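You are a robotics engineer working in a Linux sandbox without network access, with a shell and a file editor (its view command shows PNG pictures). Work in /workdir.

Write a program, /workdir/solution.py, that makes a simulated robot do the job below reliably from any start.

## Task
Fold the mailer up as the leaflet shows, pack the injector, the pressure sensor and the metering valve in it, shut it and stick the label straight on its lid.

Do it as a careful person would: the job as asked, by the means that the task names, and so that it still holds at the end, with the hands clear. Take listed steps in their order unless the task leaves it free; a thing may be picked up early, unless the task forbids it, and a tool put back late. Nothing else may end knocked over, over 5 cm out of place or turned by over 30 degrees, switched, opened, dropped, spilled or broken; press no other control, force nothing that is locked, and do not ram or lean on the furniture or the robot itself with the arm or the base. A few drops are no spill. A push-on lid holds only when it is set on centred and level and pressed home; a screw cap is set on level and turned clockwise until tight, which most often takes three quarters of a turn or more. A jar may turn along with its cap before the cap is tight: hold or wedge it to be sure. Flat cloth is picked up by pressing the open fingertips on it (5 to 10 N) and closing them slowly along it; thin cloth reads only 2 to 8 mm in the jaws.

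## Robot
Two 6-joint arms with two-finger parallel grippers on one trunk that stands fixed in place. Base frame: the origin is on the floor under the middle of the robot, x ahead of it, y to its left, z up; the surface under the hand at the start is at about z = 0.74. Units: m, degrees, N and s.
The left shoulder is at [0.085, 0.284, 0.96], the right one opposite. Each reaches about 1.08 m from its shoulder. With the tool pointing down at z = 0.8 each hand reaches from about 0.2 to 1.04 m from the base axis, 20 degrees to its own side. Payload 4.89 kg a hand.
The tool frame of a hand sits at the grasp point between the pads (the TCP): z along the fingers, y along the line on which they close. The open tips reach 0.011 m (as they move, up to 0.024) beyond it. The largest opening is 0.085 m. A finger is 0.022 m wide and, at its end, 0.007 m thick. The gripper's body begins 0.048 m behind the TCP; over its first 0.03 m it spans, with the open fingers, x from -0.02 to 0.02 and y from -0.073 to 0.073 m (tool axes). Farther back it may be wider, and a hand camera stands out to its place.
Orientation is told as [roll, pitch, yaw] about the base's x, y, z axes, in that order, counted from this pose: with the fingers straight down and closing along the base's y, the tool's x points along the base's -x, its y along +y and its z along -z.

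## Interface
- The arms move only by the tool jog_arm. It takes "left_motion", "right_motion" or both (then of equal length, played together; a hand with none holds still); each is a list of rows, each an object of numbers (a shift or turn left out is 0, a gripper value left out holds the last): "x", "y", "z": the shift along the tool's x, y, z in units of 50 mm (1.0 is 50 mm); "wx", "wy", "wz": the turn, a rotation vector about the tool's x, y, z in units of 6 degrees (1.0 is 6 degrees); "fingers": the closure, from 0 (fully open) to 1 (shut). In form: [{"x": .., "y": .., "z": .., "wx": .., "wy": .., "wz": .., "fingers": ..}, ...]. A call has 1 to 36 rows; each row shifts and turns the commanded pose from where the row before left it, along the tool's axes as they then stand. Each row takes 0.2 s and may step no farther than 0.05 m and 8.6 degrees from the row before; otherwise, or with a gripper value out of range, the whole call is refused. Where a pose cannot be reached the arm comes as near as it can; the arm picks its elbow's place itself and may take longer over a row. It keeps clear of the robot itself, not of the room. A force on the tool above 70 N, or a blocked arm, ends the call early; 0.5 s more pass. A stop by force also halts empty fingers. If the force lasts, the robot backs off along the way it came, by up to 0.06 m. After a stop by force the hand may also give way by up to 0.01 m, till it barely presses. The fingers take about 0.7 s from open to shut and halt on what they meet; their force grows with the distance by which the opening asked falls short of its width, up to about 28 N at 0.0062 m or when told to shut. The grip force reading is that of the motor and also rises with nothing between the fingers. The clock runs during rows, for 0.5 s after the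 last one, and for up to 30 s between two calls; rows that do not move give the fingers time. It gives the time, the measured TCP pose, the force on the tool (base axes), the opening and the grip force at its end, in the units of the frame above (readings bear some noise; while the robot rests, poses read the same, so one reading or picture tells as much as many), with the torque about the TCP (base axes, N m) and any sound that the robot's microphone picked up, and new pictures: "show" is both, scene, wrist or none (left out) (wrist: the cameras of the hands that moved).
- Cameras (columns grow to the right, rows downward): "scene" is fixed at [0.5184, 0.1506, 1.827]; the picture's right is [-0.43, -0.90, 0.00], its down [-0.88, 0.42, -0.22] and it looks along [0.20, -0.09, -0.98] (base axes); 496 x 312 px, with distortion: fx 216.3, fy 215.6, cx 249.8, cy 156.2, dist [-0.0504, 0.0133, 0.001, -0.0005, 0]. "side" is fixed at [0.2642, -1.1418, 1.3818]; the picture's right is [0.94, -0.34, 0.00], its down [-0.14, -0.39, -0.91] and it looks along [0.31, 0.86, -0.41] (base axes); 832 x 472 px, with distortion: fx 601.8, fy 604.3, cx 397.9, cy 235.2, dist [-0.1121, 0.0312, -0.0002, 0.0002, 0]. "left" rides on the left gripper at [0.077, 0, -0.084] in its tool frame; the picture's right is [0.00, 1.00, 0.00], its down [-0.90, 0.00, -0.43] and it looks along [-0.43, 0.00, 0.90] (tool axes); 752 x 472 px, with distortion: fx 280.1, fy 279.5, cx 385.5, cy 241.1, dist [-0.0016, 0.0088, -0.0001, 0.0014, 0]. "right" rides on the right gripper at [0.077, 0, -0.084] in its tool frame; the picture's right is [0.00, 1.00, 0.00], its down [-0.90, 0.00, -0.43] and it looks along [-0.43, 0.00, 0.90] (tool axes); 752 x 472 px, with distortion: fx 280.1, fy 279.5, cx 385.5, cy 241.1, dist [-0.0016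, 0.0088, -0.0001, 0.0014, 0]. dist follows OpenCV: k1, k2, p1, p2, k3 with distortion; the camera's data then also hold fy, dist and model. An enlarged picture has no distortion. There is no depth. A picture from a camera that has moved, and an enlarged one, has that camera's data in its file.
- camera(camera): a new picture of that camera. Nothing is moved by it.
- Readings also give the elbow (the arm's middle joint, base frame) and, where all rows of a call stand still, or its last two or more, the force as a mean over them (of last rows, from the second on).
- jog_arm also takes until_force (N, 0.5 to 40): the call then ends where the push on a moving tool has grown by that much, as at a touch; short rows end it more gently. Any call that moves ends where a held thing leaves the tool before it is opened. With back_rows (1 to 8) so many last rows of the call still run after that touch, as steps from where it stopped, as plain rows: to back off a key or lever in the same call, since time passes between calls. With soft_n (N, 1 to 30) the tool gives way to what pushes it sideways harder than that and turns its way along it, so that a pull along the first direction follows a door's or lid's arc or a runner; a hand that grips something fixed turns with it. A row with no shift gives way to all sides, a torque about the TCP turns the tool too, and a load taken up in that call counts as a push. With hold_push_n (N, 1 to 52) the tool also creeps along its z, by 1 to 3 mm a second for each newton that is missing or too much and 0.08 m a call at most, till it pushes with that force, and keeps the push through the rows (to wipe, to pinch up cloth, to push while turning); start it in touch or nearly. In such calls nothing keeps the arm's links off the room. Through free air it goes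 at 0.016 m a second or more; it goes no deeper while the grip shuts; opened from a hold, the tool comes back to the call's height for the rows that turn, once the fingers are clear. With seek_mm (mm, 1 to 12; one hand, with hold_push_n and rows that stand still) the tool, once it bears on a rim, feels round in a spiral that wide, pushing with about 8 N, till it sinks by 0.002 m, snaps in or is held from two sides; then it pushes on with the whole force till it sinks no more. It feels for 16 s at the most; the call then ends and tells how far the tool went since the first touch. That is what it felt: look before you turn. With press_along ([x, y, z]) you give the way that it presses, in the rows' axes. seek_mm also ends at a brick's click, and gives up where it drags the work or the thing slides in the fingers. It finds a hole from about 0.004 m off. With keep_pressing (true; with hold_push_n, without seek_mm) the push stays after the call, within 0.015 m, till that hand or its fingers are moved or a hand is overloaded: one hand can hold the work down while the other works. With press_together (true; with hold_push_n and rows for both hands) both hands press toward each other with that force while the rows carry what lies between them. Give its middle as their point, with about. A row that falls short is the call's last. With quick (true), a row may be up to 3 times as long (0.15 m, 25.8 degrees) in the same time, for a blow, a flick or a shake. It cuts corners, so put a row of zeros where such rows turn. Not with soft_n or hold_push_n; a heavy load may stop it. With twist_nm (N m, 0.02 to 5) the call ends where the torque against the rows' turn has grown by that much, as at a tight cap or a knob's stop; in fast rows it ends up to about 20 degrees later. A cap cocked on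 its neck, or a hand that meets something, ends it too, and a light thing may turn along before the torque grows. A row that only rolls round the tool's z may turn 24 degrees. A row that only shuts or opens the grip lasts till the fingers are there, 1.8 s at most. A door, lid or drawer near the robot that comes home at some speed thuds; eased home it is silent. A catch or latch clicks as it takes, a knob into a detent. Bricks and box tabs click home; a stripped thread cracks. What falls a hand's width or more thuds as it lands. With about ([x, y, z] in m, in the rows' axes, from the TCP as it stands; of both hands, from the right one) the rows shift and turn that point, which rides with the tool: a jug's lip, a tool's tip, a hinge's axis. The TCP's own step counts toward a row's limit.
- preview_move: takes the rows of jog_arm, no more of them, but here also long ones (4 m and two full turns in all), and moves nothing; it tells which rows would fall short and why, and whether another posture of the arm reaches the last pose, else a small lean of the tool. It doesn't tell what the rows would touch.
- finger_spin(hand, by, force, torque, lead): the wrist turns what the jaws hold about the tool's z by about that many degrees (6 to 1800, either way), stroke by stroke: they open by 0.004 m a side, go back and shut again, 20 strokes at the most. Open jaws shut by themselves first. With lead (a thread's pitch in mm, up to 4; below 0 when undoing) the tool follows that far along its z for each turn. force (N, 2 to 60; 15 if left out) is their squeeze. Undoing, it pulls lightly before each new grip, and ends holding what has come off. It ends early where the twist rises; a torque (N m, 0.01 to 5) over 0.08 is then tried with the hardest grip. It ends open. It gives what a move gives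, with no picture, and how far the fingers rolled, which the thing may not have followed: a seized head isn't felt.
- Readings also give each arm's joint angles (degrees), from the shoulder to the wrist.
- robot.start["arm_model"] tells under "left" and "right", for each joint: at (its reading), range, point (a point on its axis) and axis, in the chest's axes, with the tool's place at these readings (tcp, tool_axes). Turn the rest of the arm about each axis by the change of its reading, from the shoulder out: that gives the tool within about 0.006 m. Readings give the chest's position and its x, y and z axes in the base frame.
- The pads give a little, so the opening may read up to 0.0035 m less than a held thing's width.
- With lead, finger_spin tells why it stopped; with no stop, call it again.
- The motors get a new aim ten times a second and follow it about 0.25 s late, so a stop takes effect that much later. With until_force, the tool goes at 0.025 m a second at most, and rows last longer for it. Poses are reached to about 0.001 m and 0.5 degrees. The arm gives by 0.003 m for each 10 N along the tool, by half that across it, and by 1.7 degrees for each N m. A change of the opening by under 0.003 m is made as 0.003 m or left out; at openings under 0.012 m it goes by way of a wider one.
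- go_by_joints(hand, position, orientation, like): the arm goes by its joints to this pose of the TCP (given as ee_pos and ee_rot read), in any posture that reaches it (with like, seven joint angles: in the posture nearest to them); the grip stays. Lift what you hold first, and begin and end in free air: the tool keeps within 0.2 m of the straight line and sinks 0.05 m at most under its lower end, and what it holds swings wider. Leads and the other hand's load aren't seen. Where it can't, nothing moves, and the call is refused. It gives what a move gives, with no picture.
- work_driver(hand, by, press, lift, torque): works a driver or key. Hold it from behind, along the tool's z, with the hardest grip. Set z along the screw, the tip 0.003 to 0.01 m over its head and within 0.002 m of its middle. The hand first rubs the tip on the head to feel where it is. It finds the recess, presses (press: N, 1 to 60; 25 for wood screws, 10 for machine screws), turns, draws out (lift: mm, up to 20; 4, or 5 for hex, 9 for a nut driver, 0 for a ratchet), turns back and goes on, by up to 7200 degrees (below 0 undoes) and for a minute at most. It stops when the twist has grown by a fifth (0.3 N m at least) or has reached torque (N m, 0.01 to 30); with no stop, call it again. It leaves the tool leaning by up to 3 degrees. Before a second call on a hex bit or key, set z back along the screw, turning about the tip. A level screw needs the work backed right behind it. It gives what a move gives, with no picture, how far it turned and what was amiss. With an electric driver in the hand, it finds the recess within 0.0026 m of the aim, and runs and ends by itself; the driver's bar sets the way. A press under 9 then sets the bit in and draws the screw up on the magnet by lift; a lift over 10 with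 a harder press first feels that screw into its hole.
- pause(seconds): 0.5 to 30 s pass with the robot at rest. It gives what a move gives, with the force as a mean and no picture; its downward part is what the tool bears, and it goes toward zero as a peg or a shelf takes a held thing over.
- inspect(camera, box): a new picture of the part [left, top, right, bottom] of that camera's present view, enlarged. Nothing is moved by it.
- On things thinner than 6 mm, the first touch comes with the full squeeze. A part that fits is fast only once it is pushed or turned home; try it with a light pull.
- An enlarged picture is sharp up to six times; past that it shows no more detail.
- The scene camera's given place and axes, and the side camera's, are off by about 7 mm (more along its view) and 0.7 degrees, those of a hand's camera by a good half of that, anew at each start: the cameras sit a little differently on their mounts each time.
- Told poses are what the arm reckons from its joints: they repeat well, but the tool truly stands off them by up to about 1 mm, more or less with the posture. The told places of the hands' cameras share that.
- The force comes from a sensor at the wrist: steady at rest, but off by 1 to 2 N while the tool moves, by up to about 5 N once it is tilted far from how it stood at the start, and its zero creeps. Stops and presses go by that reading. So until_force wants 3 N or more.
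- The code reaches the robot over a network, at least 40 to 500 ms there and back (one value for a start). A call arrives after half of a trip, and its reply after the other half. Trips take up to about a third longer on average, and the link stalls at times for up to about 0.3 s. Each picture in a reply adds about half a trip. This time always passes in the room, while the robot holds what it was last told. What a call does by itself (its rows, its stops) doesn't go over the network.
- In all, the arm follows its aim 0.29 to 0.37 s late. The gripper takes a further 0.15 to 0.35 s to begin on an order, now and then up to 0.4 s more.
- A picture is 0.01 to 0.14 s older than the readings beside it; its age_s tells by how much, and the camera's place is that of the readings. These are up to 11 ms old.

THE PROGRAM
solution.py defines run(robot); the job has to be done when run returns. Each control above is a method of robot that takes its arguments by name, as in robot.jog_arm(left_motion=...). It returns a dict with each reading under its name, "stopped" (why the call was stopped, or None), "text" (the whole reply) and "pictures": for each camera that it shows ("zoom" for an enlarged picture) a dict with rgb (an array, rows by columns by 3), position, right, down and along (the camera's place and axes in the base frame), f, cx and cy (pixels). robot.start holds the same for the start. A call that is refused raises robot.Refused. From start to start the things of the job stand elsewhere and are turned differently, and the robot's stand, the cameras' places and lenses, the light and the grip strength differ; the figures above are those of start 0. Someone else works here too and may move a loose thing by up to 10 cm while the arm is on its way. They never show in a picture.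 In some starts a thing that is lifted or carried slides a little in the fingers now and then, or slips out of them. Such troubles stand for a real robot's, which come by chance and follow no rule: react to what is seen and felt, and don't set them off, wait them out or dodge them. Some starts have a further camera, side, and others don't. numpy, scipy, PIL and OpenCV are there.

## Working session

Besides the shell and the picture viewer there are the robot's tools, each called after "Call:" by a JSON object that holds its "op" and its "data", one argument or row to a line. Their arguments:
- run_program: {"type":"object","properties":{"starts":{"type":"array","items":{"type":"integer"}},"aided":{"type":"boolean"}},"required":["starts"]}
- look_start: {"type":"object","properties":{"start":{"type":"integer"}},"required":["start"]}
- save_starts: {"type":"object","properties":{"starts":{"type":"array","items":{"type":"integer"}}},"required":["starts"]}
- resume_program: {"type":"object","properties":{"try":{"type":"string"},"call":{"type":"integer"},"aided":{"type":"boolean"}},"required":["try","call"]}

Start 0 reads:
clock: 0.0
left_ee_pos: [0.6934, 0.3972, 0.9951]
left_ee_rot: [0.0, 0.0, -0.1]
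left_contact_force: [0.0, 0.0, 0.0]
left_ft_torque: [0.0, 0.0, 0.0]
left_finger_gap: 0.0851
left_grip_force: 0.1
left_joint angles: [-10.2, 20.1, 0.0, 88.0, 108.2, 90.0, -10.3]
left_elbow: [0.2048, 0.4391, 1.359]
right_ee_pos: [0.5348, -0.1683, 1.0558]
right_ee_rot: [0.0, 0.0, -0.1]
right_contact_force: [0.0, 0.0, 0.0]
right_ft_torque: [0.0, 0.0, 0.0]
right_finger_gap: 0.0851
right_grip_force: 0.0
right_joint angles: [13.5, 5.1, 0.0, 97.5, 102.7, 90.0, 13.5]
right_elbow: [0.095, -0.404, 1.383]
chest position: [-0.0001, 0.0, 0.9599]
chest axes: [[1.0, -0.0004, 0.0], [0.0004, 1.0, 0.0], [0.0, 0.0, 1.0]]
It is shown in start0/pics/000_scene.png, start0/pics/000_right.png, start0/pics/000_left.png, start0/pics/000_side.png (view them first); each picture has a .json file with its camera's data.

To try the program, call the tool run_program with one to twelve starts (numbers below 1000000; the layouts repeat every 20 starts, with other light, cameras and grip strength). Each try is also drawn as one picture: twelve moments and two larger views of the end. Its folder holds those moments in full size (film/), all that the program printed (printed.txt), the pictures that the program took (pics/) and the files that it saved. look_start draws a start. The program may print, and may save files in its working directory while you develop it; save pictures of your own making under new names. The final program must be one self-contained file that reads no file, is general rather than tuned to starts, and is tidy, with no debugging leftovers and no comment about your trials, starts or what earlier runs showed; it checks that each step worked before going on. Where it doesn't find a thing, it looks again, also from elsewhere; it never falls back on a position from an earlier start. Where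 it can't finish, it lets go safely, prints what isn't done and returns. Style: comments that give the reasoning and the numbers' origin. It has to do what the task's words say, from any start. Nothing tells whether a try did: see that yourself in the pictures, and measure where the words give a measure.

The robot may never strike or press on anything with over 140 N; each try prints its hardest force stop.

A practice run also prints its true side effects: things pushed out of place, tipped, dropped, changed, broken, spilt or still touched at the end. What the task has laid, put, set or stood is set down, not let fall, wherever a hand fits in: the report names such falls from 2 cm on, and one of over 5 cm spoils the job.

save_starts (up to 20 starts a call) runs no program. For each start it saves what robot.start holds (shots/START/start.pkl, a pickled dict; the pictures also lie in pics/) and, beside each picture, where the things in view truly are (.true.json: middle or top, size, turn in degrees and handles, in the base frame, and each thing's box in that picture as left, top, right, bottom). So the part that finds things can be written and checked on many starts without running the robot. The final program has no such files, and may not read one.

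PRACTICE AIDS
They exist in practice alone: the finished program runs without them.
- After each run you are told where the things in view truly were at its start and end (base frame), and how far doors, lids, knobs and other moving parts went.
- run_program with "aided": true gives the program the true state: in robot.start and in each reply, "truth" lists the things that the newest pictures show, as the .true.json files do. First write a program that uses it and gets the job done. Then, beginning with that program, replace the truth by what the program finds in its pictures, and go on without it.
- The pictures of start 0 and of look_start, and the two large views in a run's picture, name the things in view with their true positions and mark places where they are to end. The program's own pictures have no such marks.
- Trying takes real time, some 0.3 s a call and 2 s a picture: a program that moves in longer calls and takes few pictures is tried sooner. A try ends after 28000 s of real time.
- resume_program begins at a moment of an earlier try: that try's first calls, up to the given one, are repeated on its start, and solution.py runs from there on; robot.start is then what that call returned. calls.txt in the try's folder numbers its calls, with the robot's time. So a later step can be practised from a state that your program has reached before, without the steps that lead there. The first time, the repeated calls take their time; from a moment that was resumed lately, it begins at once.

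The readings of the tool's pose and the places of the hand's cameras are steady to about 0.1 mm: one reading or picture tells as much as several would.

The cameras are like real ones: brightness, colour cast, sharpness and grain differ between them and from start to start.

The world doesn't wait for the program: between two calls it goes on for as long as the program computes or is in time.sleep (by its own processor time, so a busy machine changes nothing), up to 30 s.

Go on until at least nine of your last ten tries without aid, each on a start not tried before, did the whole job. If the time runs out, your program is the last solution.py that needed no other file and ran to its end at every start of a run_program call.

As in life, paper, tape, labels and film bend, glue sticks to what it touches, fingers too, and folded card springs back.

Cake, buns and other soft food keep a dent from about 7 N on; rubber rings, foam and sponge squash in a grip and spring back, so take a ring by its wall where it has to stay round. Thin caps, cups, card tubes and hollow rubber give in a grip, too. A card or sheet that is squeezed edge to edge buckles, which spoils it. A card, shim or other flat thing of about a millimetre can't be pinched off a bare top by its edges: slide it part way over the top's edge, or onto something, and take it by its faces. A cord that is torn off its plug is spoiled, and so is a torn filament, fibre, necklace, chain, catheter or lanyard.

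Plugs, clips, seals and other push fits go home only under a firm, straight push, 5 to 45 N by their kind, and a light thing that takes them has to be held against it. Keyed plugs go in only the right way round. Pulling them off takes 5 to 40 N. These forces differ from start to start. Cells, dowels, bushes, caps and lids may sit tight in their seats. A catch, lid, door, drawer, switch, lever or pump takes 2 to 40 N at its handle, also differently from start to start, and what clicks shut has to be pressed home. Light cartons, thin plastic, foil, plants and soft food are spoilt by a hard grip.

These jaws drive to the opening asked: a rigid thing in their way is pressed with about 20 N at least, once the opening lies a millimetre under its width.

```bash
cd /workdir; ls -laR . | head -60; cat start0/pics/*.json; nproc; free -g; python3 -V; python3 -c "import cv2, scipy, numpy; print(cv2.__version__, scipy.__version__, numpy.__version__)"
```

```text
.:
total 16
drwxr-xr-x  4 agent agent 4096 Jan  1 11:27 .
drwxr-xr-x 22 root  root  4096 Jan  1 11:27 ..
drwxr-xr-x  2 agent agent 4096 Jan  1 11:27 pics
drwxr-xr-x  3 agent agent 4096 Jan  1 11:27 start0

./pics:
total 8
drwxr-xr-x 2 agent agent 4096 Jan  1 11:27 .
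drwxr-xr-x 4 agent agent 4096 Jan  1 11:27 ..

./start0:
total 12
drwxr-xr-x 3 agent agent 4096 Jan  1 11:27 .
drwxr-xr-x 4 agent agent 4096 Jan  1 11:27 ..
drwxr-xr-x 2 agent agent 4096 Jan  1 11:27 pics

./start0/pics:
total 1888
drwxr-xr-x 2 agent agent   4096 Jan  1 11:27 .
drwxr-xr-x 3 agent agent   4096 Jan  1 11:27 ..
-rw-r--r-- 1 agent agent    272 Jan  1  1970 000_left.json
-rw-r--r-- 1 agent agent 485544 Jan  1  1970 000_left.png
-rw-r--r-- 1 agent agent    274 Jan  1  1970 000_right.json
-rw-r--r-- 1 agent agent 540466 Jan  1  1970 000_right.png
-rw-r--r-- 1 agent agent    275 Jan  1  1970 000_scene.json
-rw-r--r-- 1 agent agent 265233 Jan  1  1970 000_scene.png
-rw-r--r-- 1 agent agent    278 Jan  1  1970 000_side.json
-rw-r--r-- 1 agent agent 612038 Jan  1  1970 000_side.png
{"position": [0.6157, 0.3968, 1.08], "right": [0.0025, 1.0, 0.001], "down": [0.9021, -0.0027, 0.4315], "along": [0.4315, -0.0003, -0.9021], "f": 280.1, "cx": 385.5, "cy": 241.1, "fy": 279.5, "dist": [-0.0016, 0.0088, -0.0001, 0.0014, 0], "model": "radial", "age_s": 0.047}{"position": [0.458, -0.1683, 1.1399], "right": [0.0018, 1.0, 0.0021], "down": [0.9024, -0.0025, 0.4311], "along": [0.4311, 0.0011, -0.9024], "f": 280.1, "cx": 385.5, "cy": 241.1, "fy": 279.5, "dist": [-0.0016, 0.0088, -0.0001, 0.0014, 0], "model": "radial", "age_s": 0.037}{"position": [0.5184, 0.1506, 1.827], "right": [-0.427, -0.9043, 0.0], "down": [-0.8827, 0.4168, -0.2171], "along": [0.1963, -0.0927, -0.9762], "f": 216.3, "cx": 249.8, "cy": 156.2, "fy": 215.6, "dist": [-0.0504, 0.0133, 0.001, -0.0005, 0], "model": "radial", "age_s": 0.081}{"position": [0.2642, -1.1418, 1.3818], "right": [0.9412, -0.3378, 0.0], "down": [-0.1385, -0.3858, -0.9121], "along": [0.3082, 0.8585, -0.4099], "f": 601.8, "cx": 397.9, "cy": 235.2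, "fy": 604.3, "dist": [-0.1121, 0.0312, -0.0002, 0.0002, 0], "model": "radial", "age_s": 0.064}2
               total        used        free      shared  buff/cache   available
Mem:               3           0           3           0           0           3
Swap:              0           0           0
Python 3.13.15
4.12.0 1.16.1 2.3.5
```

View /workdir/start0/pics/000_scene.png

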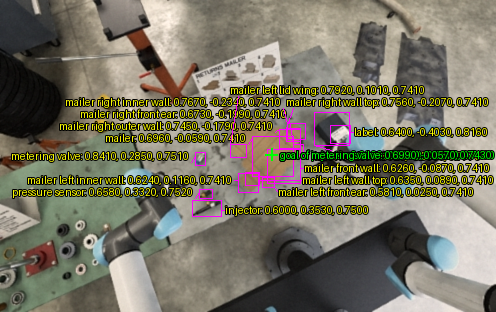

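View /workdir/start0/pics/000_right.png

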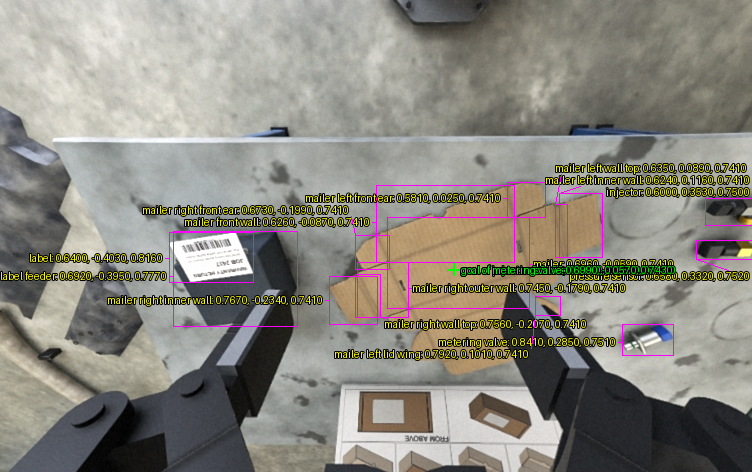

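View /workdir/start0/pics/000_left.png

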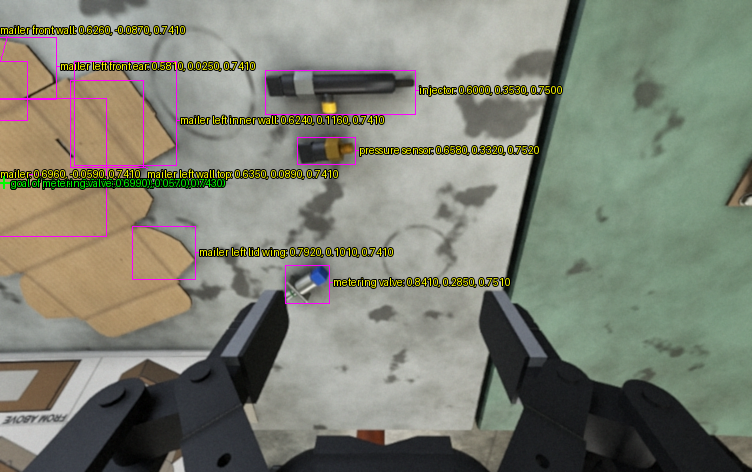

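View /workdir/start0/pics/000_side.png

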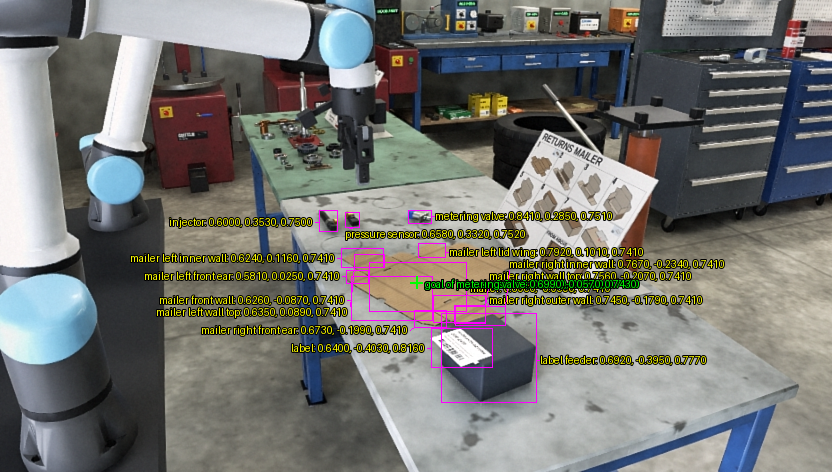

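Call:
{"op": "save_starts", "data": {
  "starts": [0,1,2,3,4,5,6,7,8,9,10,11,12,13,14,15,16,17,18,19]
}}

```text
shots/0: start.pkl, pics/000_scene.true.json, pics/000_right.true.json, pics/000_left.true.json, pics/000_side.true.json
shots/1: start.pkl, pics/000_scene.true.json, pics/000_right.true.json, pics/000_left.true.json, pics/000_side.true.json
shots/2: start.pkl, pics/000_scene.true.json, pics/000_right.true.json, pics/000_left.true.json, pics/000_side.true.json
shots/3: start.pkl, pics/000_scene.true.json, pics/000_right.true.json, pics/000_left.true.json, pics/000_side.true.json
shots/4: start.pkl, pics/000_scene.true.json, pics/000_right.true.json, pics/000_left.true.json, pics/000_side.true.json
shots/5: start.pkl, pics/000_scene.true.json, pics/000_right.true.json, pics/000_left.true.json, pics/000_side.true.json
shots/6: start.pkl, pics/000_scene.true.json, pics/000_right.true.json, pics/000_left.true.json, pics/000_side.true.json
shots/7: start.pkl, pics/000_scene.true.json, pics/000_right.true.json, pics/000_left.true.json, pics/000_side.true.json
shots/8: start.pkl, pics/000_scene.true.json, pics/000_right.true.json, pics/000_left.true.json, pics/000_side.true.json
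shots/9: start.pkl, pics/000_scene.true.json, pics/000_right.true.json, pics/000_left.true.json, pics/000_side.true.json
shots/10: start.pkl, pics/000_scene.true.json, pics/000_right.true.json, pics/000_left.true.json, pics/000_side.true.json
shots/11: start.pkl, pics/000_scene.true.json, pics/000_right.true.json, pics/000_left.true.json, pics/000_side.true.json
shots/12: start.pkl, pics/000_scene.true.json, pics/000_right.true.json, pics/000_left.true.json, pics/000_side.true.json
shots/13: start.pkl, pics/000_scene.true.json, pics/000_right.true.json, pics/000_left.true.json, pics/000_side.true.json
shots/14: start.pkl, pics/000_scene.true.json, pics/000_right.true.json, pics/000_left.true.json, pics/000_side.true.json
shots/15: start.pkl, pics/000_scene.true.json, pics/000_right.true.json, pics/000_left.true.json, pics/000_side.true.json
shots/16: start.pkl, pics/000_scene.true.json, pics/000_right.true.json, pics/000_left.true.json, pics/000_side.true.json
shots/17: start.pkl, pics/000_scene.true.json, pics/000_right.true.json, pics/000_left.true.json, pics/000_side.true.json
shots/18: start.pkl, pics/000_scene.true.json, pics/000_right.true.json, pics/000_left.true.json, pics/000_side.true.json
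shots/19: start.pkl, pics/000_scene.true.json, pics/000_right.true.json, pics/000_left.true.json, pics/000_side.true.json
```

```bash
cd /workdir; ls -la shots/0 shots/0/pics; cat shots/0/pics/000_right.true.json | python3 -m json.tool --compact; python3 -c "
import pickle
d=pickle.load(open('shots/0/start.pkl','rb'))
for k,v in d.items():
    if k=='pictures':
        for c,p in v.items(): print(c,{a:(b.shape if hasattr(b,'shape') else b) for a,b in p.items()})
    else: print(k,':',v)
"
```

```text
shots/0:
total 3704
drwxr-xr-x  3 agent agent    4096 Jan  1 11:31 .
drwxr-xr-x 22 agent agent    4096 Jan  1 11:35 ..
drwxr-xr-x  2 agent agent    4096 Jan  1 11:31 pics
-rw-r--r--  1 agent agent 3777487 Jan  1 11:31 start.pkl

shots/0/pics:
total 1880
drwxr-xr-x 2 agent agent   4096 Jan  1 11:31 .
drwxr-xr-x 3 agent agent   4096 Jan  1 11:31 ..
-rw-r--r-- 1 agent agent    272 Jan  1  1970 000_left.json
-rw-r--r-- 1 agent agent 486092 Jan  1  1970 000_left.png
-rw-r--r-- 1 agent agent   3068 Jan  1  1970 000_left.true.json
-rw-r--r-- 1 agent agent    274 Jan  1  1970 000_right.json
-rw-r--r-- 1 agent agent 537634 Jan  1  1970 000_right.png
-rw-r--r-- 1 agent agent   3253 Jan  1  1970 000_right.true.json
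-rw-r--r-- 1 agent agent    275 Jan  1  1970 000_scene.json
-rw-r--r-- 1 agent agent 246842 Jan  1  1970 000_scene.png
-rw-r--r-- 1 agent agent   3253 Jan  1  1970 000_scene.true.json
-rw-r--r-- 1 agent agent    278 Jan  1  1970 000_side.json
-rw-r--r-- 1 agent agent 604551 Jan  1  1970 000_side.png
-rw-r--r-- 1 agent agent   3253 Jan  1  1970 000_side.true.json
{"time_s":0.0,"things":[{"name":"mailer","centre":[0.696,-0.059,0.741],"size":[0.206,0.098,0.003],"yaw":-68.0,"tilt":0,"foot_top_z":[0.74,0.743],"box":[387,217,529,308]},{"name":"injector","centre":[0.6,0.353,0.75],"size":[0.15,0.037,0.025],"yaw":-89.0,"tilt":12,"foot_top_z":[0.731,0.768],"box":[705,198,783,225]},{"name":"mailer inside","top":[0.699,-0.057,0.743],"size":[0.162,0.071],"yaw":-68.0},{"name":"pressure sensor","centre":[0.658,0.332,0.752],"size":[0.062,0.023,0.026],"yaw":-83.0,"tilt":8,"foot_top_z":[0.735,0.77],"box":[696,240,761,259]},{"name":"metering valve","centre":[0.841,0.285,0.751],"size":[0.07,0.042,0.022],"yaw":125.0,"tilt":0,"foot_top_z":[0.74,0.762],"box":[622,324,673,355]},{"name":"label","centre":[0.64,-0.403,0.816],"size":[0.09,0.06,0.0],"yaw":-81.0,"tilt":0,"foot_top_z":[0.815,0.816],"box":[169,232,253,282]},{"name":"mailer front wall","centre":[0.626,-0.087,0.741],"moves":"turns","axis":[-0.38,0.93,0.0],"pivot":[0.65,-0.078,0.741],"now":0.0,"shut_open":[90.0,0.0],"box":[376,185,514,262]},{"name":"mailer right front ear","centre":[0.673,-0.199,0.741],"handles":[[0.682,-0.212,0.741]],"moves":"turns","axis":[-0.93,-0.38,0.0],"pivot":[0.663,-0.18,0.741],"now":-0.0,"shut_open":[90.0,0.0],"box":[355,235,389,269]},{"name":"mailer left front ear","centre":[0.581,0.025,0.741],"handles":[[0.579,0.041,0.741]],"moves":"turns","axis":[0.93,0.38,0.0],"pivot":[0.587,0.005,0.741],"now":-0.0,"shut_open":[90.0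,0.0],"box":[507,182,545,217]},{"name":"mailer right outer wall","centre":[0.745,-0.179,0.741],"moves":"turns","axis":[-0.93,-0.38,0.0],"pivot":[0.735,-0.155,0.741],"now":-0.0,"shut_open":[90.0,0.0],"box":[357,262,408,317]},{"name":"mailer left inner wall","centre":[0.624,0.116,0.741],"handles":[[0.617,0.133,0.741]],"moves":"turns","axis":[0.93,0.38,0.0],"pivot":[0.634,0.092,0.741],"now":0.0,"shut_open":[90.0,0.0],"box":[559,193,602,257]},{"name":"mailer right wall top","centre":[0.756,-0.207,0.741],"moves":"turns","axis":[-0.93,-0.38,0.0],"pivot":[0.755,-0.204,0.741],"now":0.0,"shut_open":[90.0,0.0],"box":[355,274,380,317]},{"name":"label feeder","centre":[0.692,-0.395,0.777],"size":[0.12,0.118,0.075],"yaw":-81.0,"tilt":0,"foot_top_z":[0.74,0.815],"box":[173,231,297,326]},{"name":"mailer right inner wall","centre":[0.767,-0.234,0.741],"handles":[[0.774,-0.251,0.741]],"moves":"turns","axis":[-0.93,-0.38,0.0],"pivot":[0.757,-0.21,0.741],"now":0.0,"shut_open":[90.0,0.0],"box":[329,276,377,324]},{"name":"mailer left lid wing","centre":[0.792,0.101,0.741],"handles":[[0.795,0.12,0.741]],"moves":"turns","axis":[0.93,0.38,0.0],"pivot":[0.797,0.082,0.741],"now":0.0,"shut_open":[90.0,0.0],"box":[535,296,560,315]},{"name":"mailer left wall top","centre":[0.635,0.089,0.741],"moves":"turns","axis":[0.93,0.38,0.0],"pivot":[0.636,0.086,0.741],"now":-0.0,"shut_open":[90.0,0.0],"box":[555,204,567,257]}]}
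stopped : None
text : clock: 0.0
left_ee_pos: [0.6934, 0.3972, 0.9951]
left_ee_rot: [0.0, 0.0, -0.1]
left_contact_force: [0.0, 0.0, 0.0]
left_ft_torque: [0.0, 0.0, 0.0]
left_finger_gap: 0.0851
left_grip_force: 0.1
left_joint angles: [-10.2, 20.1, 0.0, 88.0, 108.2, 90.0, -10.3]
left_elbow: [0.2048, 0.4391, 1.359]
right_ee_pos: [0.5348, -0.1683, 1.0558]
right_ee_rot: [0.0, 0.0, -0.1]
right_contact_force: [0.0, 0.0, 0.0]
right_ft_torque: [0.0, 0.0, 0.0]
right_finger_gap: 0.0851
right_grip_force: 0.0
right_joint angles: [13.5, 5.1, 0.0, 97.5, 102.7, 90.0, 13.5]
right_elbow: [0.095, -0.404, 1.383]
chest position: [-0.0001, 0.0, 0.9599]
chest axes: [[1.0, -0.0004, 0.0], [0.0004, 1.0, 0.0], [0.0, 0.0, 1.0]]
clock : 0.0
left_ee_pos : [0.6934, 0.3972, 0.9951]
left_ee_rot : [0.0, 0.0, -0.1]
left_contact_force : [0.0, 0.0, 0.0]
left_ft_torque : [0.0, 0.0, 0.0]
left_finger_gap : 0.0851
left_grip_force : 0.1
left_joint angles : [-10.2, 20.1, 0.0, 88.0, 108.2, 90.0, -10.3]
left_elbow : [0.2048, 0.4391, 1.359]
right_ee_pos : [0.5348, -0.1683, 1.0558]
right_ee_rot : [0.0, 0.0, -0.1]
right_contact_force : [0.0, 0.0, 0.0]
right_ft_torque : [0.0, 0.0, 0.0]
right_finger_gap : 0.0851
right_grip_force : 0.0
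right_joint angles : [13.5, 5.1, 0.0, 97.5, 102.7, 90.0, 13.5]
right_elbow : [0.095, -0.404, 1.383]
chest position : [-0.0001, 0.0, 0.9599]
chest axes : [[1.0, -0.0004, 0.0], [0.0004, 1.0, 0.0], [0.0, 0.0, 1.0]]
scene {'position': (3,), 'right': (3,), 'down': (3,), 'along': (3,), 'f': 216.3, 'cx': 249.8, 'cy': 156.2, 'fy': 215.6, 'dist': (5,), 'model': 'radial', 'age_s': 0.081, 'rgb': (312, 496, 3)}
right {'position': (3,), 'right': (3,), 'down': (3,), 'along': (3,), 'f': 280.1, 'cx': 385.5, 'cy': 241.1, 'fy': 279.5, 'dist': (5,), 'model': 'radial', 'age_s': 0.037, 'rgb': (472, 752, 3)}
left {'position': (3,), 'right': (3,), 'down': (3,), 'along': (3,), 'f': 280.1, 'cx': 385.5, 'cy': 241.1, 'fy': 279.5, 'dist': (5,), 'model': 'radial', 'age_s': 0.047, 'rgb': (472, 752, 3)}
side {'position': (3,), 'right': (3,), 'down': (3,), 'along': (3,), 'f': 601.8, 'cx': 397.9, 'cy': 235.2, 'fy': 604.3, 'dist': (5,), 'model': 'radial', 'age_s': 0.064, 'rgb': (472, 832, 3)}
arm_model : {'left': {'at': [-10.21, 20.13, 0.0, 88.0, 108.17, 89.96, -10.29], 'range': [[-170.0, 170.0], [-95.0, 112.0], [0.0, 0.0], [2.0, 164.0], [-66.0, 273.0], [-170.0, 170.0], [-175.0, 175.0]], 'point': [[0.06, 0.42, 0.0], [0.0845, 0.2842, 0.0], [0.0845, 0.2842, 0.0], [0.2052, 0.4391, 0.399], [0.5719, 0.5051, 0.277], [0.5944, 0.3801, 0.277], [0.6929, 0.3978, 0.1771]], 'axis': [[0.0, 0.0, -1.0], [-0.1773, 0.9842, 0.0], [0.0, 0.0, 0.0], [-0.1773, 0.9842, 0.0], [0.1773, -0.9842, 0.0], [0.9842, 0.1773, 0.0007], [-0.0009, 0.0006, 1.0]], 'slides': [False, False, False, False, False, False, False], 'tcp': [0.693, 0.3977, 0.0351], 'tool_axes': [[-1.0, 0.0013, -0.0009], [0.0013, 1.0, -0.0006], [0.0009, -0.0006, -1.0]]}, 'right': {'at': [13.49, 5.1, 0.0, 97.52, 102.66, 89.98, 13.54], 'range': [[-170.0, 170.0], [-95.0, 112.0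], [0.0, 0.0], [2.0, 164.0], [-66.0, 273.0], [-170.0, 170.0], [-175.0, 175.0]], 'point': [[0.06, -0.42, 0.0], [0.0278, -0.2858, 0.0], [0.0278, -0.2858, 0.0], [0.0951, -0.4044, 0.4233], [0.4671, -0.3151, 0.3376], [0.4374, -0.1916, 0.3376], [0.5347, -0.1682, 0.2377]], 'axis': [[0.0, 0.0, 1.0], [-0.2333, 0.9724, 0.0], [0.0, 0.0, 0.0], [-0.2333, 0.9724, 0.0], [0.2333, -0.9724, 0.0], [-0.9724, -0.2333, -0.0006], [0.0005, 0.0005, -1.0]], 'slides': [False, False, False, False, False, False, False], 'tcp': [0.5348, -0.1682, 0.0956], 'tool_axes': [[-1.0, 0.0007, -0.0005], [0.0007, 1.0, 0.0005], [0.0005, 0.0005, -1.0]]}}
```

```bash
cd /workdir; cat > /tmp/ls.py <<'E'
import json,glob,pickle
for s in range(20):
    th={}
    for f in glob.glob(f'shots/{s}/pics/*.true.json'):
        for t in json.load(open(f))['things']: th[t['name']]=t
    d=pickle.load(open(f'shots/{s}/start.pkl','rb'))
    print('==',s,list(d['pictures']),d['left_ee_pos'],d['right_ee_pos'],d['chest position'], d['left_ee_rot'], d['right_ee_rot'])
    for n,t in th.items():
        if 'size' in t: print('   ',n,t.get('centre',t.get('top')),t['size'],t['yaw'],t.get('tilt'))
    print('   ',[n[7:] for n in th if 'size' not in th[n]])
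E
python3 /tmp/ls.py
```

```text
== 0 ['scene', 'right', 'left', 'side'] [0.6934, 0.3972, 0.9951] [0.5348, -0.1683, 1.0558] [-0.0001, 0.0, 0.9599] [0.0, 0.0, -0.1] [0.0, 0.0, -0.1]
    mailer [0.696, -0.059, 0.741] [0.206, 0.098, 0.003] -68.0 0
    injector [0.6, 0.353, 0.75] [0.15, 0.037, 0.025] -89.0 12
    mailer inside [0.699, -0.057, 0.743] [0.162, 0.071] -68.0 None
    pressure sensor [0.658, 0.332, 0.752] [0.062, 0.023, 0.026] -83.0 8
    metering valve [0.841, 0.285, 0.751] [0.07, 0.042, 0.022] 125.0 0
    label [0.64, -0.403, 0.816] [0.09, 0.06, 0.0] -81.0 0
    label feeder [0.692, -0.395, 0.777] [0.12, 0.118, 0.075] -81.0 0
    ['front wall', 'right front ear', 'left front ear', 'right outer wall', 'left inner wall', 'right wall top', 'right inner wall', 'left lid wing', 'left wall top']
== 1 ['scene', 'right', 'left', 'side'] [0.5477, 0.2991, 1.0054] [0.6153, -0.2728, 1.0606] [-0.0, 0.0001, 0.9601] [0.0, 0.0, -0.1] [0.0, 0.0, -0.1]
    mailer [0.742, -0.08, 0.741] [0.206, 0.098, 0.003] 108.0 0
    injector [0.574, 0.266, 0.75] [0.15, 0.037, 0.025] -98.0 12
    mailer inside [0.738, -0.081, 0.743] [0.162, 0.071] 108.0 None
    pressure sensor [0.671, 0.196, 0.752] [0.062, 0.023, 0.026] -80.0 8
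    metering valve [0.78, 0.262, 0.751] [0.07, 0.042, 0.022] -55.0 0
    label [0.67, -0.344, 0.816] [0.09, 0.06, 0.0] -114.0 0
    label feeder [0.718, -0.365, 0.777] [0.12, 0.118, 0.075] -114.0 0
    ['left lid wing', 'left back ear', 'lid', 'tuck flap', 'right inner wall', 'back wall', 'left outer wall', 'left wall top', 'left inner wall']
== 2 ['scene', 'right', 'left', 'side'] [0.6466, 0.351, 1.0317] [0.5426, -0.1385, 1.0792] [-0.0001, -0.0002, 0.9601] [0.0, 0.0, 0.0] [0.0, 0.0, 0.0]
    mailer [0.631, -0.063, 0.741] [0.206, 0.098, 0.003] -127.0 0
    injector [0.581, 0.357, 0.75] [0.15, 0.037, 0.025] -78.0 12
    mailer inside [0.634, -0.066, 0.743] [0.162, 0.071] -127.0 None
    pressure sensor [0.812, 0.304, 0.752] [0.062, 0.023, 0.026] -105.0 8
    metering valve [0.538, 0.199, 0.751] [0.07, 0.042, 0.022] 110.0 0
    label [0.734, -0.348, 0.816] [0.09, 0.06, 0.0] -104.0 0
    ['right outer wall', 'right front ear', 'right wall top', 'right inner wall', 'right back ear', 'front wall', 'back wall', 'right lid wing', 'lid', 'left front ear']
== 3 ['scene', 'right', 'left', 'side'] [0.6428, 0.3279, 1.081] [0.5886, -0.1788, 1.067] [0.0001, 0.0003, 0.9597] [0.0, 0.0, 0.0] [0.0, 0.0, -0.1]
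    mailer [0.639, -0.01, 0.741] [0.206, 0.098, 0.003] -90.0 0
    injector [0.6, 0.29, 0.75] [0.15, 0.037, 0.025] -108.0 12
    mailer inside [0.643, -0.01, 0.743] [0.162, 0.071] -90.0 None
    pressure sensor [0.748, 0.36, 0.752] [0.062, 0.023, 0.026] -87.0 8
    metering valve [0.754, 0.174, 0.751] [0.07, 0.042, 0.022] 171.0 0
    label [0.682, -0.4, 0.816] [0.09, 0.06, 0.0] -100.0 0
    ['right wall top', 'right front ear', 'right inner wall', 'right outer wall', 'right back ear', 'front wall', 'left inner wall', 'left wall top', 'right lid wing', 'back wall']
== 4 ['scene', 'right', 'left', 'side'] [0.5148, 0.2212, 1.0851] [0.5423, -0.1407, 1.0229] [0.0, 0.0002, 0.9601] [0.0, 0.0, -0.1] [0.0, 0.0, 0.0]
    mailer [0.727, -0.049, 0.741] [0.206, 0.098, 0.003] 39.0 0
    injector [0.609, 0.351, 0.75] [0.15, 0.037, 0.025] -82.0 12
    mailer inside [0.724, -0.046, 0.743] [0.162, 0.071] 39.0 None
    pressure sensor [0.71, 0.345, 0.752] [0.062, 0.023, 0.026] -57.0 8
    metering valve [0.763, 0.199, 0.751] [0.07, 0.042, 0.022] -158.0 0
    label [0.736, -0.366, 0.816] [0.09, 0.06, 0.0] -80.0 0
    ['left inner wall', 'left wall top', 'left outer wall', 'left back ear', 'left lid wing', 'left front ear', 'back wall', 'lid', 'tuck flap', 'front wall']
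== 5 ['scene', 'right', 'left', 'side'] [0.6916, 0.2716, 1.0258] [0.6789, -0.2375, 1.0123] [-0.0002, 0.0, 0.9601] [0.0, 0.0, 0.0] [0.0, 0.0, -0.1]
    mailer [0.689, -0.063, 0.741] [0.206, 0.098, 0.003] 173.0 0
    injector [0.571, 0.244, 0.75] [0.15, 0.037, 0.025] -115.0 12
    mailer inside [0.689, -0.067, 0.743] [0.162, 0.071] 173.0 None
    pressure sensor [0.728, 0.224, 0.752] [0.062, 0.023, 0.026] -123.0 8
    metering valve [0.842, 0.051, 0.751] [0.07, 0.042, 0.022] 0.0 0
    label [0.838, -0.481, 0.816] [0.09, 0.06, 0.0] -83.0 0
    ['lid', 'tuck flap', 'back wall', 'left lid wing', 'right lid wing', 'left back ear', 'right back ear', 'left outer wall', 'right outer wall', 'left wall top']
== 6 ['scene', 'right', 'left', 'side'] [0.5166, 0.2929, 1.019] [0.5685, -0.205, 1.0462] [0.0, -0.0001, 0.9598] [0.0, 0.0, 0.0] [0.0, 0.1, 0.0]
    mailer [0.671, -0.01, 0.741] [0.206, 0.098, 0.003] -87.0 0
    injector [0.708, 0.342, 0.75] [0.15, 0.037, 0.025] -89.0 12
    mailer inside [0.675, -0.01, 0.743] [0.162, 0.071] -87.0 None
    pressure sensor [0.796, 0.236, 0.752] [0.062, 0.023, 0.026] -102.0 8
    metering valve [0.927, 0.211, 0.751] [0.07, 0.042, 0.022] -131.0 0
    label [0.841, -0.362, 0.816] [0.09, 0.06, 0.0] -58.0 0
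    ['right front ear', 'right inner wall', 'right wall top', 'right outer wall', 'left inner wall', 'left front ear', 'left wall top', 'left outer wall', 'front wall', 'right back ear']
== 7 ['scene', 'right', 'left', 'side'] [0.6608, 0.4601, 0.9777] [0.5488, -0.1111, 1.0093] [-0.0001, -0.0001, 0.96] [0.0, 0.0, -0.1] [0.0, 0.0, 0.0]
    mailer [0.647, 0.069, 0.741] [0.206, 0.098, 0.003] -89.0 0
    injector [0.57, 0.45, 0.75] [0.15, 0.037, 0.025] -101.0 12
    mailer inside [0.651, 0.069, 0.743] [0.162, 0.071] -89.0 None
    pressure sensor [0.668, 0.471, 0.752] [0.062, 0.023, 0.026] -114.0 8
    metering valve [0.704, 0.317, 0.751] [0.07, 0.042, 0.022] -140.0 0
    label [0.827, -0.267, 0.816] [0.09, 0.06, 0.0] -93.0 0
    ['right front ear', 'right inner wall', 'right wall top', 'right outer wall', 'left inner wall', 'front wall', 'right back ear', 'left wall top', 'left outer wall', 'left back ear']
== 8 ['scene', 'right', 'left', 'side'] [0.6651, 0.3688, 1.0097] [0.5476, -0.1172, 1.0408] [-0.0, -0.0001, 0.9598] [0.0, 0.0, 0.0] [0.1, 0.0, 0.0]
    mailer [0.639, -0.018, 0.741] [0.206, 0.098, 0.003] -82.0 0
    injector [0.644, 0.333, 0.75] [0.15, 0.037, 0.025] -81.0 12
    mailer inside [0.643, -0.017, 0.743] [0.162, 0.071] -82.0 None
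    pressure sensor [0.721, 0.245, 0.752] [0.062, 0.023, 0.026] -123.0 8
    metering valve [0.812, 0.368, 0.751] [0.07, 0.042, 0.022] -17.0 0
    label [0.838, -0.39, 0.816] [0.09, 0.06, 0.0] -50.0 0
    ['right front ear', 'front wall', 'right outer wall', 'right wall top', 'right inner wall', 'left inner wall', 'right back ear', 'left wall top', 'back wall', 'left front ear']
== 9 ['scene', 'right', 'left', 'side'] [0.6721, 0.393, 1.0179] [0.5383, -0.1567, 1.0792] [0.0001, -0.0, 0.9601] [0.0, 0.0, 0.0] [0.0, 0.0, 0.0]
    mailer [0.644, 0.036, 0.741] [0.206, 0.098, 0.003] -117.0 0
    injector [0.598, 0.285, 0.75] [0.15, 0.037, 0.025] -75.0 12
    mailer inside [0.647, 0.034, 0.743] [0.162, 0.071] -117.0 None
    pressure sensor [0.676, 0.292, 0.752] [0.062, 0.023, 0.026] -73.0 8
    metering valve [0.779, 0.284, 0.751] [0.07, 0.042, 0.022] -69.0 0
    label [0.629, -0.345, 0.816] [0.09, 0.06, 0.0] -52.0 0
    label feeder [0.67, -0.312, 0.777] [0.12, 0.118, 0.075] -52.0 0
    ['right inner wall', 'left inner wall', 'right wall top', 'right outer wall', 'left front ear', 'left wall top', 'right front ear', 'right back ear', 'left outer wall']
== 10 ['scene', 'right', 'left', 'side'] [0.5628, 0.3443, 1.062] [0.6497, -0.2097, 1.053] [-0.0001, 0.0001, 0.9602] [0.0, 0.0, 0.0] [0.0, -0.1, 0.0]
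    mailer [0.668, 0.059, 0.742] [0.206, 0.098, 0.003] -91.0 0
    injector [0.629, 0.309, 0.751] [0.15, 0.037, 0.025] -85.0 5
    mailer inside [0.672, 0.059, 0.743] [0.162, 0.071] -91.0 None
    pressure sensor [0.876, 0.312, 0.752] [0.062, 0.023, 0.026] -126.0 8
    metering valve [0.76, 0.317, 0.751] [0.07, 0.042, 0.022] -41.0 0
    label [0.813, -0.259, 0.816] [0.09, 0.06, 0.0] -67.0 0
    label feeder [0.862, -0.239, 0.777] [0.12, 0.118, 0.075] -67.0 0
    ['right inner wall', 'right wall top', 'right outer wall', 'right front ear', 'left inner wall', 'right back ear', 'left front ear', 'left wall top', 'left outer wall']
== 11 ['scene', 'right', 'left', 'side'] [0.6522, 0.3707, 1.0698] [0.6645, -0.3097, 1.0824] [-0.0001, -0.0, 0.96] [0.0, 0.0, 0.0] [0.0, 0.0, 0.0]
    mailer [0.785, -0.094, 0.741] [0.206, 0.098, 0.003] -72.0 0
    injector [0.653, 0.339, 0.75] [0.15, 0.037, 0.025] -101.0 12
    mailer inside [0.789, -0.092, 0.743] [0.162, 0.071] -72.0 None
    pressure sensor [0.778, 0.246, 0.752] [0.062, 0.023, 0.026] -69.0 8
    metering valve [0.664, 0.196, 0.751] [0.07, 0.042, 0.022] 161.0 0
    label [0.908, -0.316, 0.816] [0.09, 0.06, 0.0] -75.0 0
    label feeder [0.959, -0.302, 0.777] [0.12, 0.118, 0.075] -75.0 0
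    ['right front ear', 'right wall top', 'right inner wall', 'right outer wall', 'front wall', 'right back ear', 'left inner wall']
== 12 ['scene', 'right', 'left', 'side'] [0.6007, 0.3963, 0.993] [0.5314, -0.1759, 1.0411] [-0.0002, 0.0001, 0.96] [0.0, -0.1, -0.1] [0.0, 0.0, 0.0]
    mailer [0.704, 0.031, 0.741] [0.206, 0.098, 0.003] 43.0 0
    injector [0.565, 0.34, 0.75] [0.15, 0.037, 0.025] -97.0 12
    mailer inside [0.701, 0.034, 0.743] [0.162, 0.071] 43.0 None
    pressure sensor [0.739, 0.373, 0.752] [0.062, 0.023, 0.026] -105.0 8
    metering valve [0.797, 0.271, 0.751] [0.07, 0.042, 0.022] 0.0 0
    label [0.685, -0.26, 0.816] [0.09, 0.06, 0.0] -87.0 0
    label feeder [0.738, -0.257, 0.777] [0.12, 0.118, 0.075] -87.0 0
    ['left inner wall', 'right lid wing', 'left wall top', 'tuck flap', 'left outer wall', 'left front ear', 'left back ear', 'lid', 'right back ear']
== 13 ['scene', 'right', 'left', 'side'] [0.5326, 0.2928, 1.0667] [0.5083, -0.2358, 1.0652] [-0.0002, -0.0, 0.9599] [0.0, 0.0, 0.0] [0.0, 0.0, 0.0]
    mailer [0.711, -0.031, 0.741] [0.206, 0.098, 0.003] -92.0 0
    injector [0.682, 0.235, 0.75] [0.15, 0.037, 0.025] -104.0 12
    mailer inside [0.715, -0.032, 0.743] [0.162, 0.071] -92.0 None
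    pressure sensor [0.836, 0.242, 0.752] [0.062, 0.023, 0.026] -78.0 8
    metering valve [0.601, 0.145, 0.751] [0.07, 0.042, 0.022] 95.0 0
    label [0.839, -0.427, 0.816] [0.09, 0.06, 0.0] -119.0 0
    ['right front ear', 'right inner wall', 'right wall top', 'right outer wall', 'left front ear', 'left inner wall', 'front wall', 'left wall top', 'left outer wall', 'right back ear']
== 14 ['scene', 'right', 'left', 'side'] [0.6643, 0.3008, 1.0649] [0.609, -0.2123, 0.9891] [0.0, 0.0, 0.96] [0.1, 0.0, 0.0] [0.0, 0.0, -0.1]
    mailer [0.715, -0.007, 0.741] [0.206, 0.098, 0.003] -85.0 0
    injector [0.649, 0.325, 0.75] [0.15, 0.037, 0.025] -84.0 12
    mailer inside [0.719, -0.007, 0.743] [0.162, 0.071] -85.0 None
    pressure sensor [0.802, 0.307, 0.752] [0.062, 0.023, 0.026] -74.0 8
    metering valve [0.89, 0.216, 0.751] [0.07, 0.042, 0.022] -115.0 0
    label [0.722, -0.403, 0.816] [0.09, 0.06, 0.0] -114.0 0
    label feeder [0.77, -0.424, 0.777] [0.12, 0.118, 0.075] -114.0 0
    ['right front ear', 'right inner wall', 'right wall top', 'right outer wall', 'front wall', 'right back ear', 'left inner wall', 'left wall top', 'left outer wall']
== 15 ['scene', 'right', 'left', 'side'] [0.6366, 0.2554, 1.0185] [0.6283, -0.2342, 1.0242] [0.0, -0.0001, 0.9599] [0.0, 0.0, -0.1] [0.0, 0.0, 0.0]
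    mailer [0.694, -0.107, 0.741] [0.206, 0.098, 0.003] -113.0 0
    injector [0.678, 0.172, 0.75] [0.15, 0.037, 0.025] -86.0 12
    mailer inside [0.697, -0.108, 0.743] [0.162, 0.071] -113.0 None
    pressure sensor [0.77, 0.187, 0.752] [0.062, 0.023, 0.026] -61.0 8
    metering valve [0.632, 0.306, 0.751] [0.07, 0.042, 0.022] 126.0 0
    label [0.802, -0.405, 0.816] [0.09, 0.06, 0.0] -76.0 0
    ['right outer wall', 'right wall top', 'right inner wall', 'right front ear', 'right back ear', 'front wall', 'right lid wing', 'back wall', 'lid', 'left front ear']
== 16 ['scene', 'right', 'left', 'side'] [0.6046, 0.2303, 1.0644] [0.6037, -0.3035, 1.0162] [0.0001, 0.0001, 0.9599] [0.0, 0.0, 0.0] [0.0, 0.0, -0.1]
    mailer [0.71, -0.089, 0.741] [0.206, 0.098, 0.003] -109.0 0
    injector [0.671, 0.235, 0.75] [0.15, 0.037, 0.025] -82.0 12
    mailer inside [0.713, -0.09, 0.743] [0.162, 0.071] -109.0 None
    pressure sensor [0.904, 0.253, 0.752] [0.062, 0.023, 0.026] -110.0 8
    metering valve [0.882, 0.156, 0.751] [0.07, 0.042, 0.022] 82.0 0
    label [0.854, -0.363, 0.816] [0.09, 0.06, 0.0] -118.0 0
    ['right inner wall', 'right wall top', 'right outer wall', 'right front ear', 'right back ear', 'right lid wing', 'front wall', 'left front ear', 'back wall', 'left inner wall']
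== 17 ['scene', 'right', 'left', 'side'] [0.6499, 0.3068, 1.0323] [0.6449, -0.2906, 1.0312] [-0.0001, 0.0, 0.9599] [0.0, 0.0, -0.1] [-0.1, -0.1, 0.0]
    mailer [0.639, -0.056, 0.741] [0.206, 0.098, 0.003] -97.0 0
    injector [0.765, 0.185, 0.75] [0.15, 0.037, 0.025] -59.0 12
    mailer inside [0.643, -0.057, 0.743] [0.162, 0.071] -97.0 None
    pressure sensor [0.816, 0.325, 0.752] [0.062, 0.023, 0.026] -98.0 8
    metering valve [0.799, 0.412, 0.751] [0.07, 0.042, 0.022] 101.0 0
    label [0.783, -0.378, 0.816] [0.09, 0.06, 0.0] -83.0 0
    label feeder [0.836, -0.372, 0.777] [0.12, 0.118, 0.075] -83.0 0
    ['right inner wall', 'right wall top', 'right outer wall', 'right back ear', 'right front ear', 'right lid wing', 'left inner wall', 'left wall top', 'back wall']
== 18 ['scene', 'right', 'left', 'side'] [0.6012, 0.2133, 1.0076] [0.6447, -0.2326, 0.9874] [-0.0001, -0.0002, 0.9598] [0.0, 0.0, 0.0] [-0.1, 0.1, 0.0]
    mailer [0.79, -0.121, 0.742] [0.206, 0.098, 0.003] -58.0 0
    injector [0.702, 0.322, 0.75] [0.15, 0.037, 0.025] -112.0 12
    mailer inside [0.794, -0.119, 0.743] [0.162, 0.071] -58.0 None
    pressure sensor [0.792, 0.31, 0.752] [0.062, 0.023, 0.026] -119.0 8
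    metering valve [0.888, 0.253, 0.751] [0.07, 0.042, 0.022] -120.0 0
    label [0.792, -0.368, 0.816] [0.09, 0.06, 0.0] -105.0 0
    label feeder [0.843, -0.381, 0.777] [0.12, 0.118, 0.075] -105.0 0
    ['front wall', 'right front ear', 'left front ear', 'right outer wall', 'left inner wall', 'right wall top', 'left outer wall', 'left wall top', 'right inner wall']
== 19 ['scene', 'right', 'left', 'side'] [0.5772, 0.2776, 0.9766] [0.547, -0.2302, 0.982] [0.0001, -0.0, 0.96] [-0.1, 0.1, 0.0] [0.0, 0.0, 0.0]
    mailer [0.783, -0.128, 0.741] [0.206, 0.098, 0.003] 18.0 0
    injector [0.666, 0.23, 0.75] [0.15, 0.037, 0.025] -113.0 12
    mailer inside [0.782, -0.124, 0.743] [0.162, 0.071] 18.0 None
    pressure sensor [0.861, 0.262, 0.752] [0.062, 0.023, 0.026] -58.0 8
    metering valve [0.821, 0.158, 0.751] [0.07, 0.042, 0.022] -120.0 0
    label [0.84, -0.367, 0.816] [0.09, 0.06, 0.0] -85.0 0
    ['left inner wall', 'left wall top', 'left outer wall', 'left front ear', 'left back ear', 'left lid wing', 'tuck flap', 'front wall', 'back wall', 'lid']
```

```bash
cd /workdir; mkdir -p v; python3 -c "
import cv2,numpy as np
ims=[cv2.imread(f'shots/{s}/pics/000_scene.png') for s in range(20)]
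print([i.shape for i in ims])
ims=[cv2.resize(i,(496,312)) for i in ims]
g=np.vstack([np.hstack(ims[r*4:r*4+4]) for r in range(5)])
cv2.imwrite('v/scenes.png',g)
"
```

```text
[(312, 496, 3), (312, 496, 3), (312, 496, 3), (312, 496, 3), (312, 496, 3), (312, 496, 3), (312, 496, 3), (312, 496, 3), (312, 496, 3), (312, 496, 3), (312, 496, 3), (312, 496, 3), (312, 496, 3), (312, 496, 3), (312, 496, 3), (312, 496, 3), (312, 496, 3), (312, 496, 3), (312, 496, 3), (312, 496, 3)]
```

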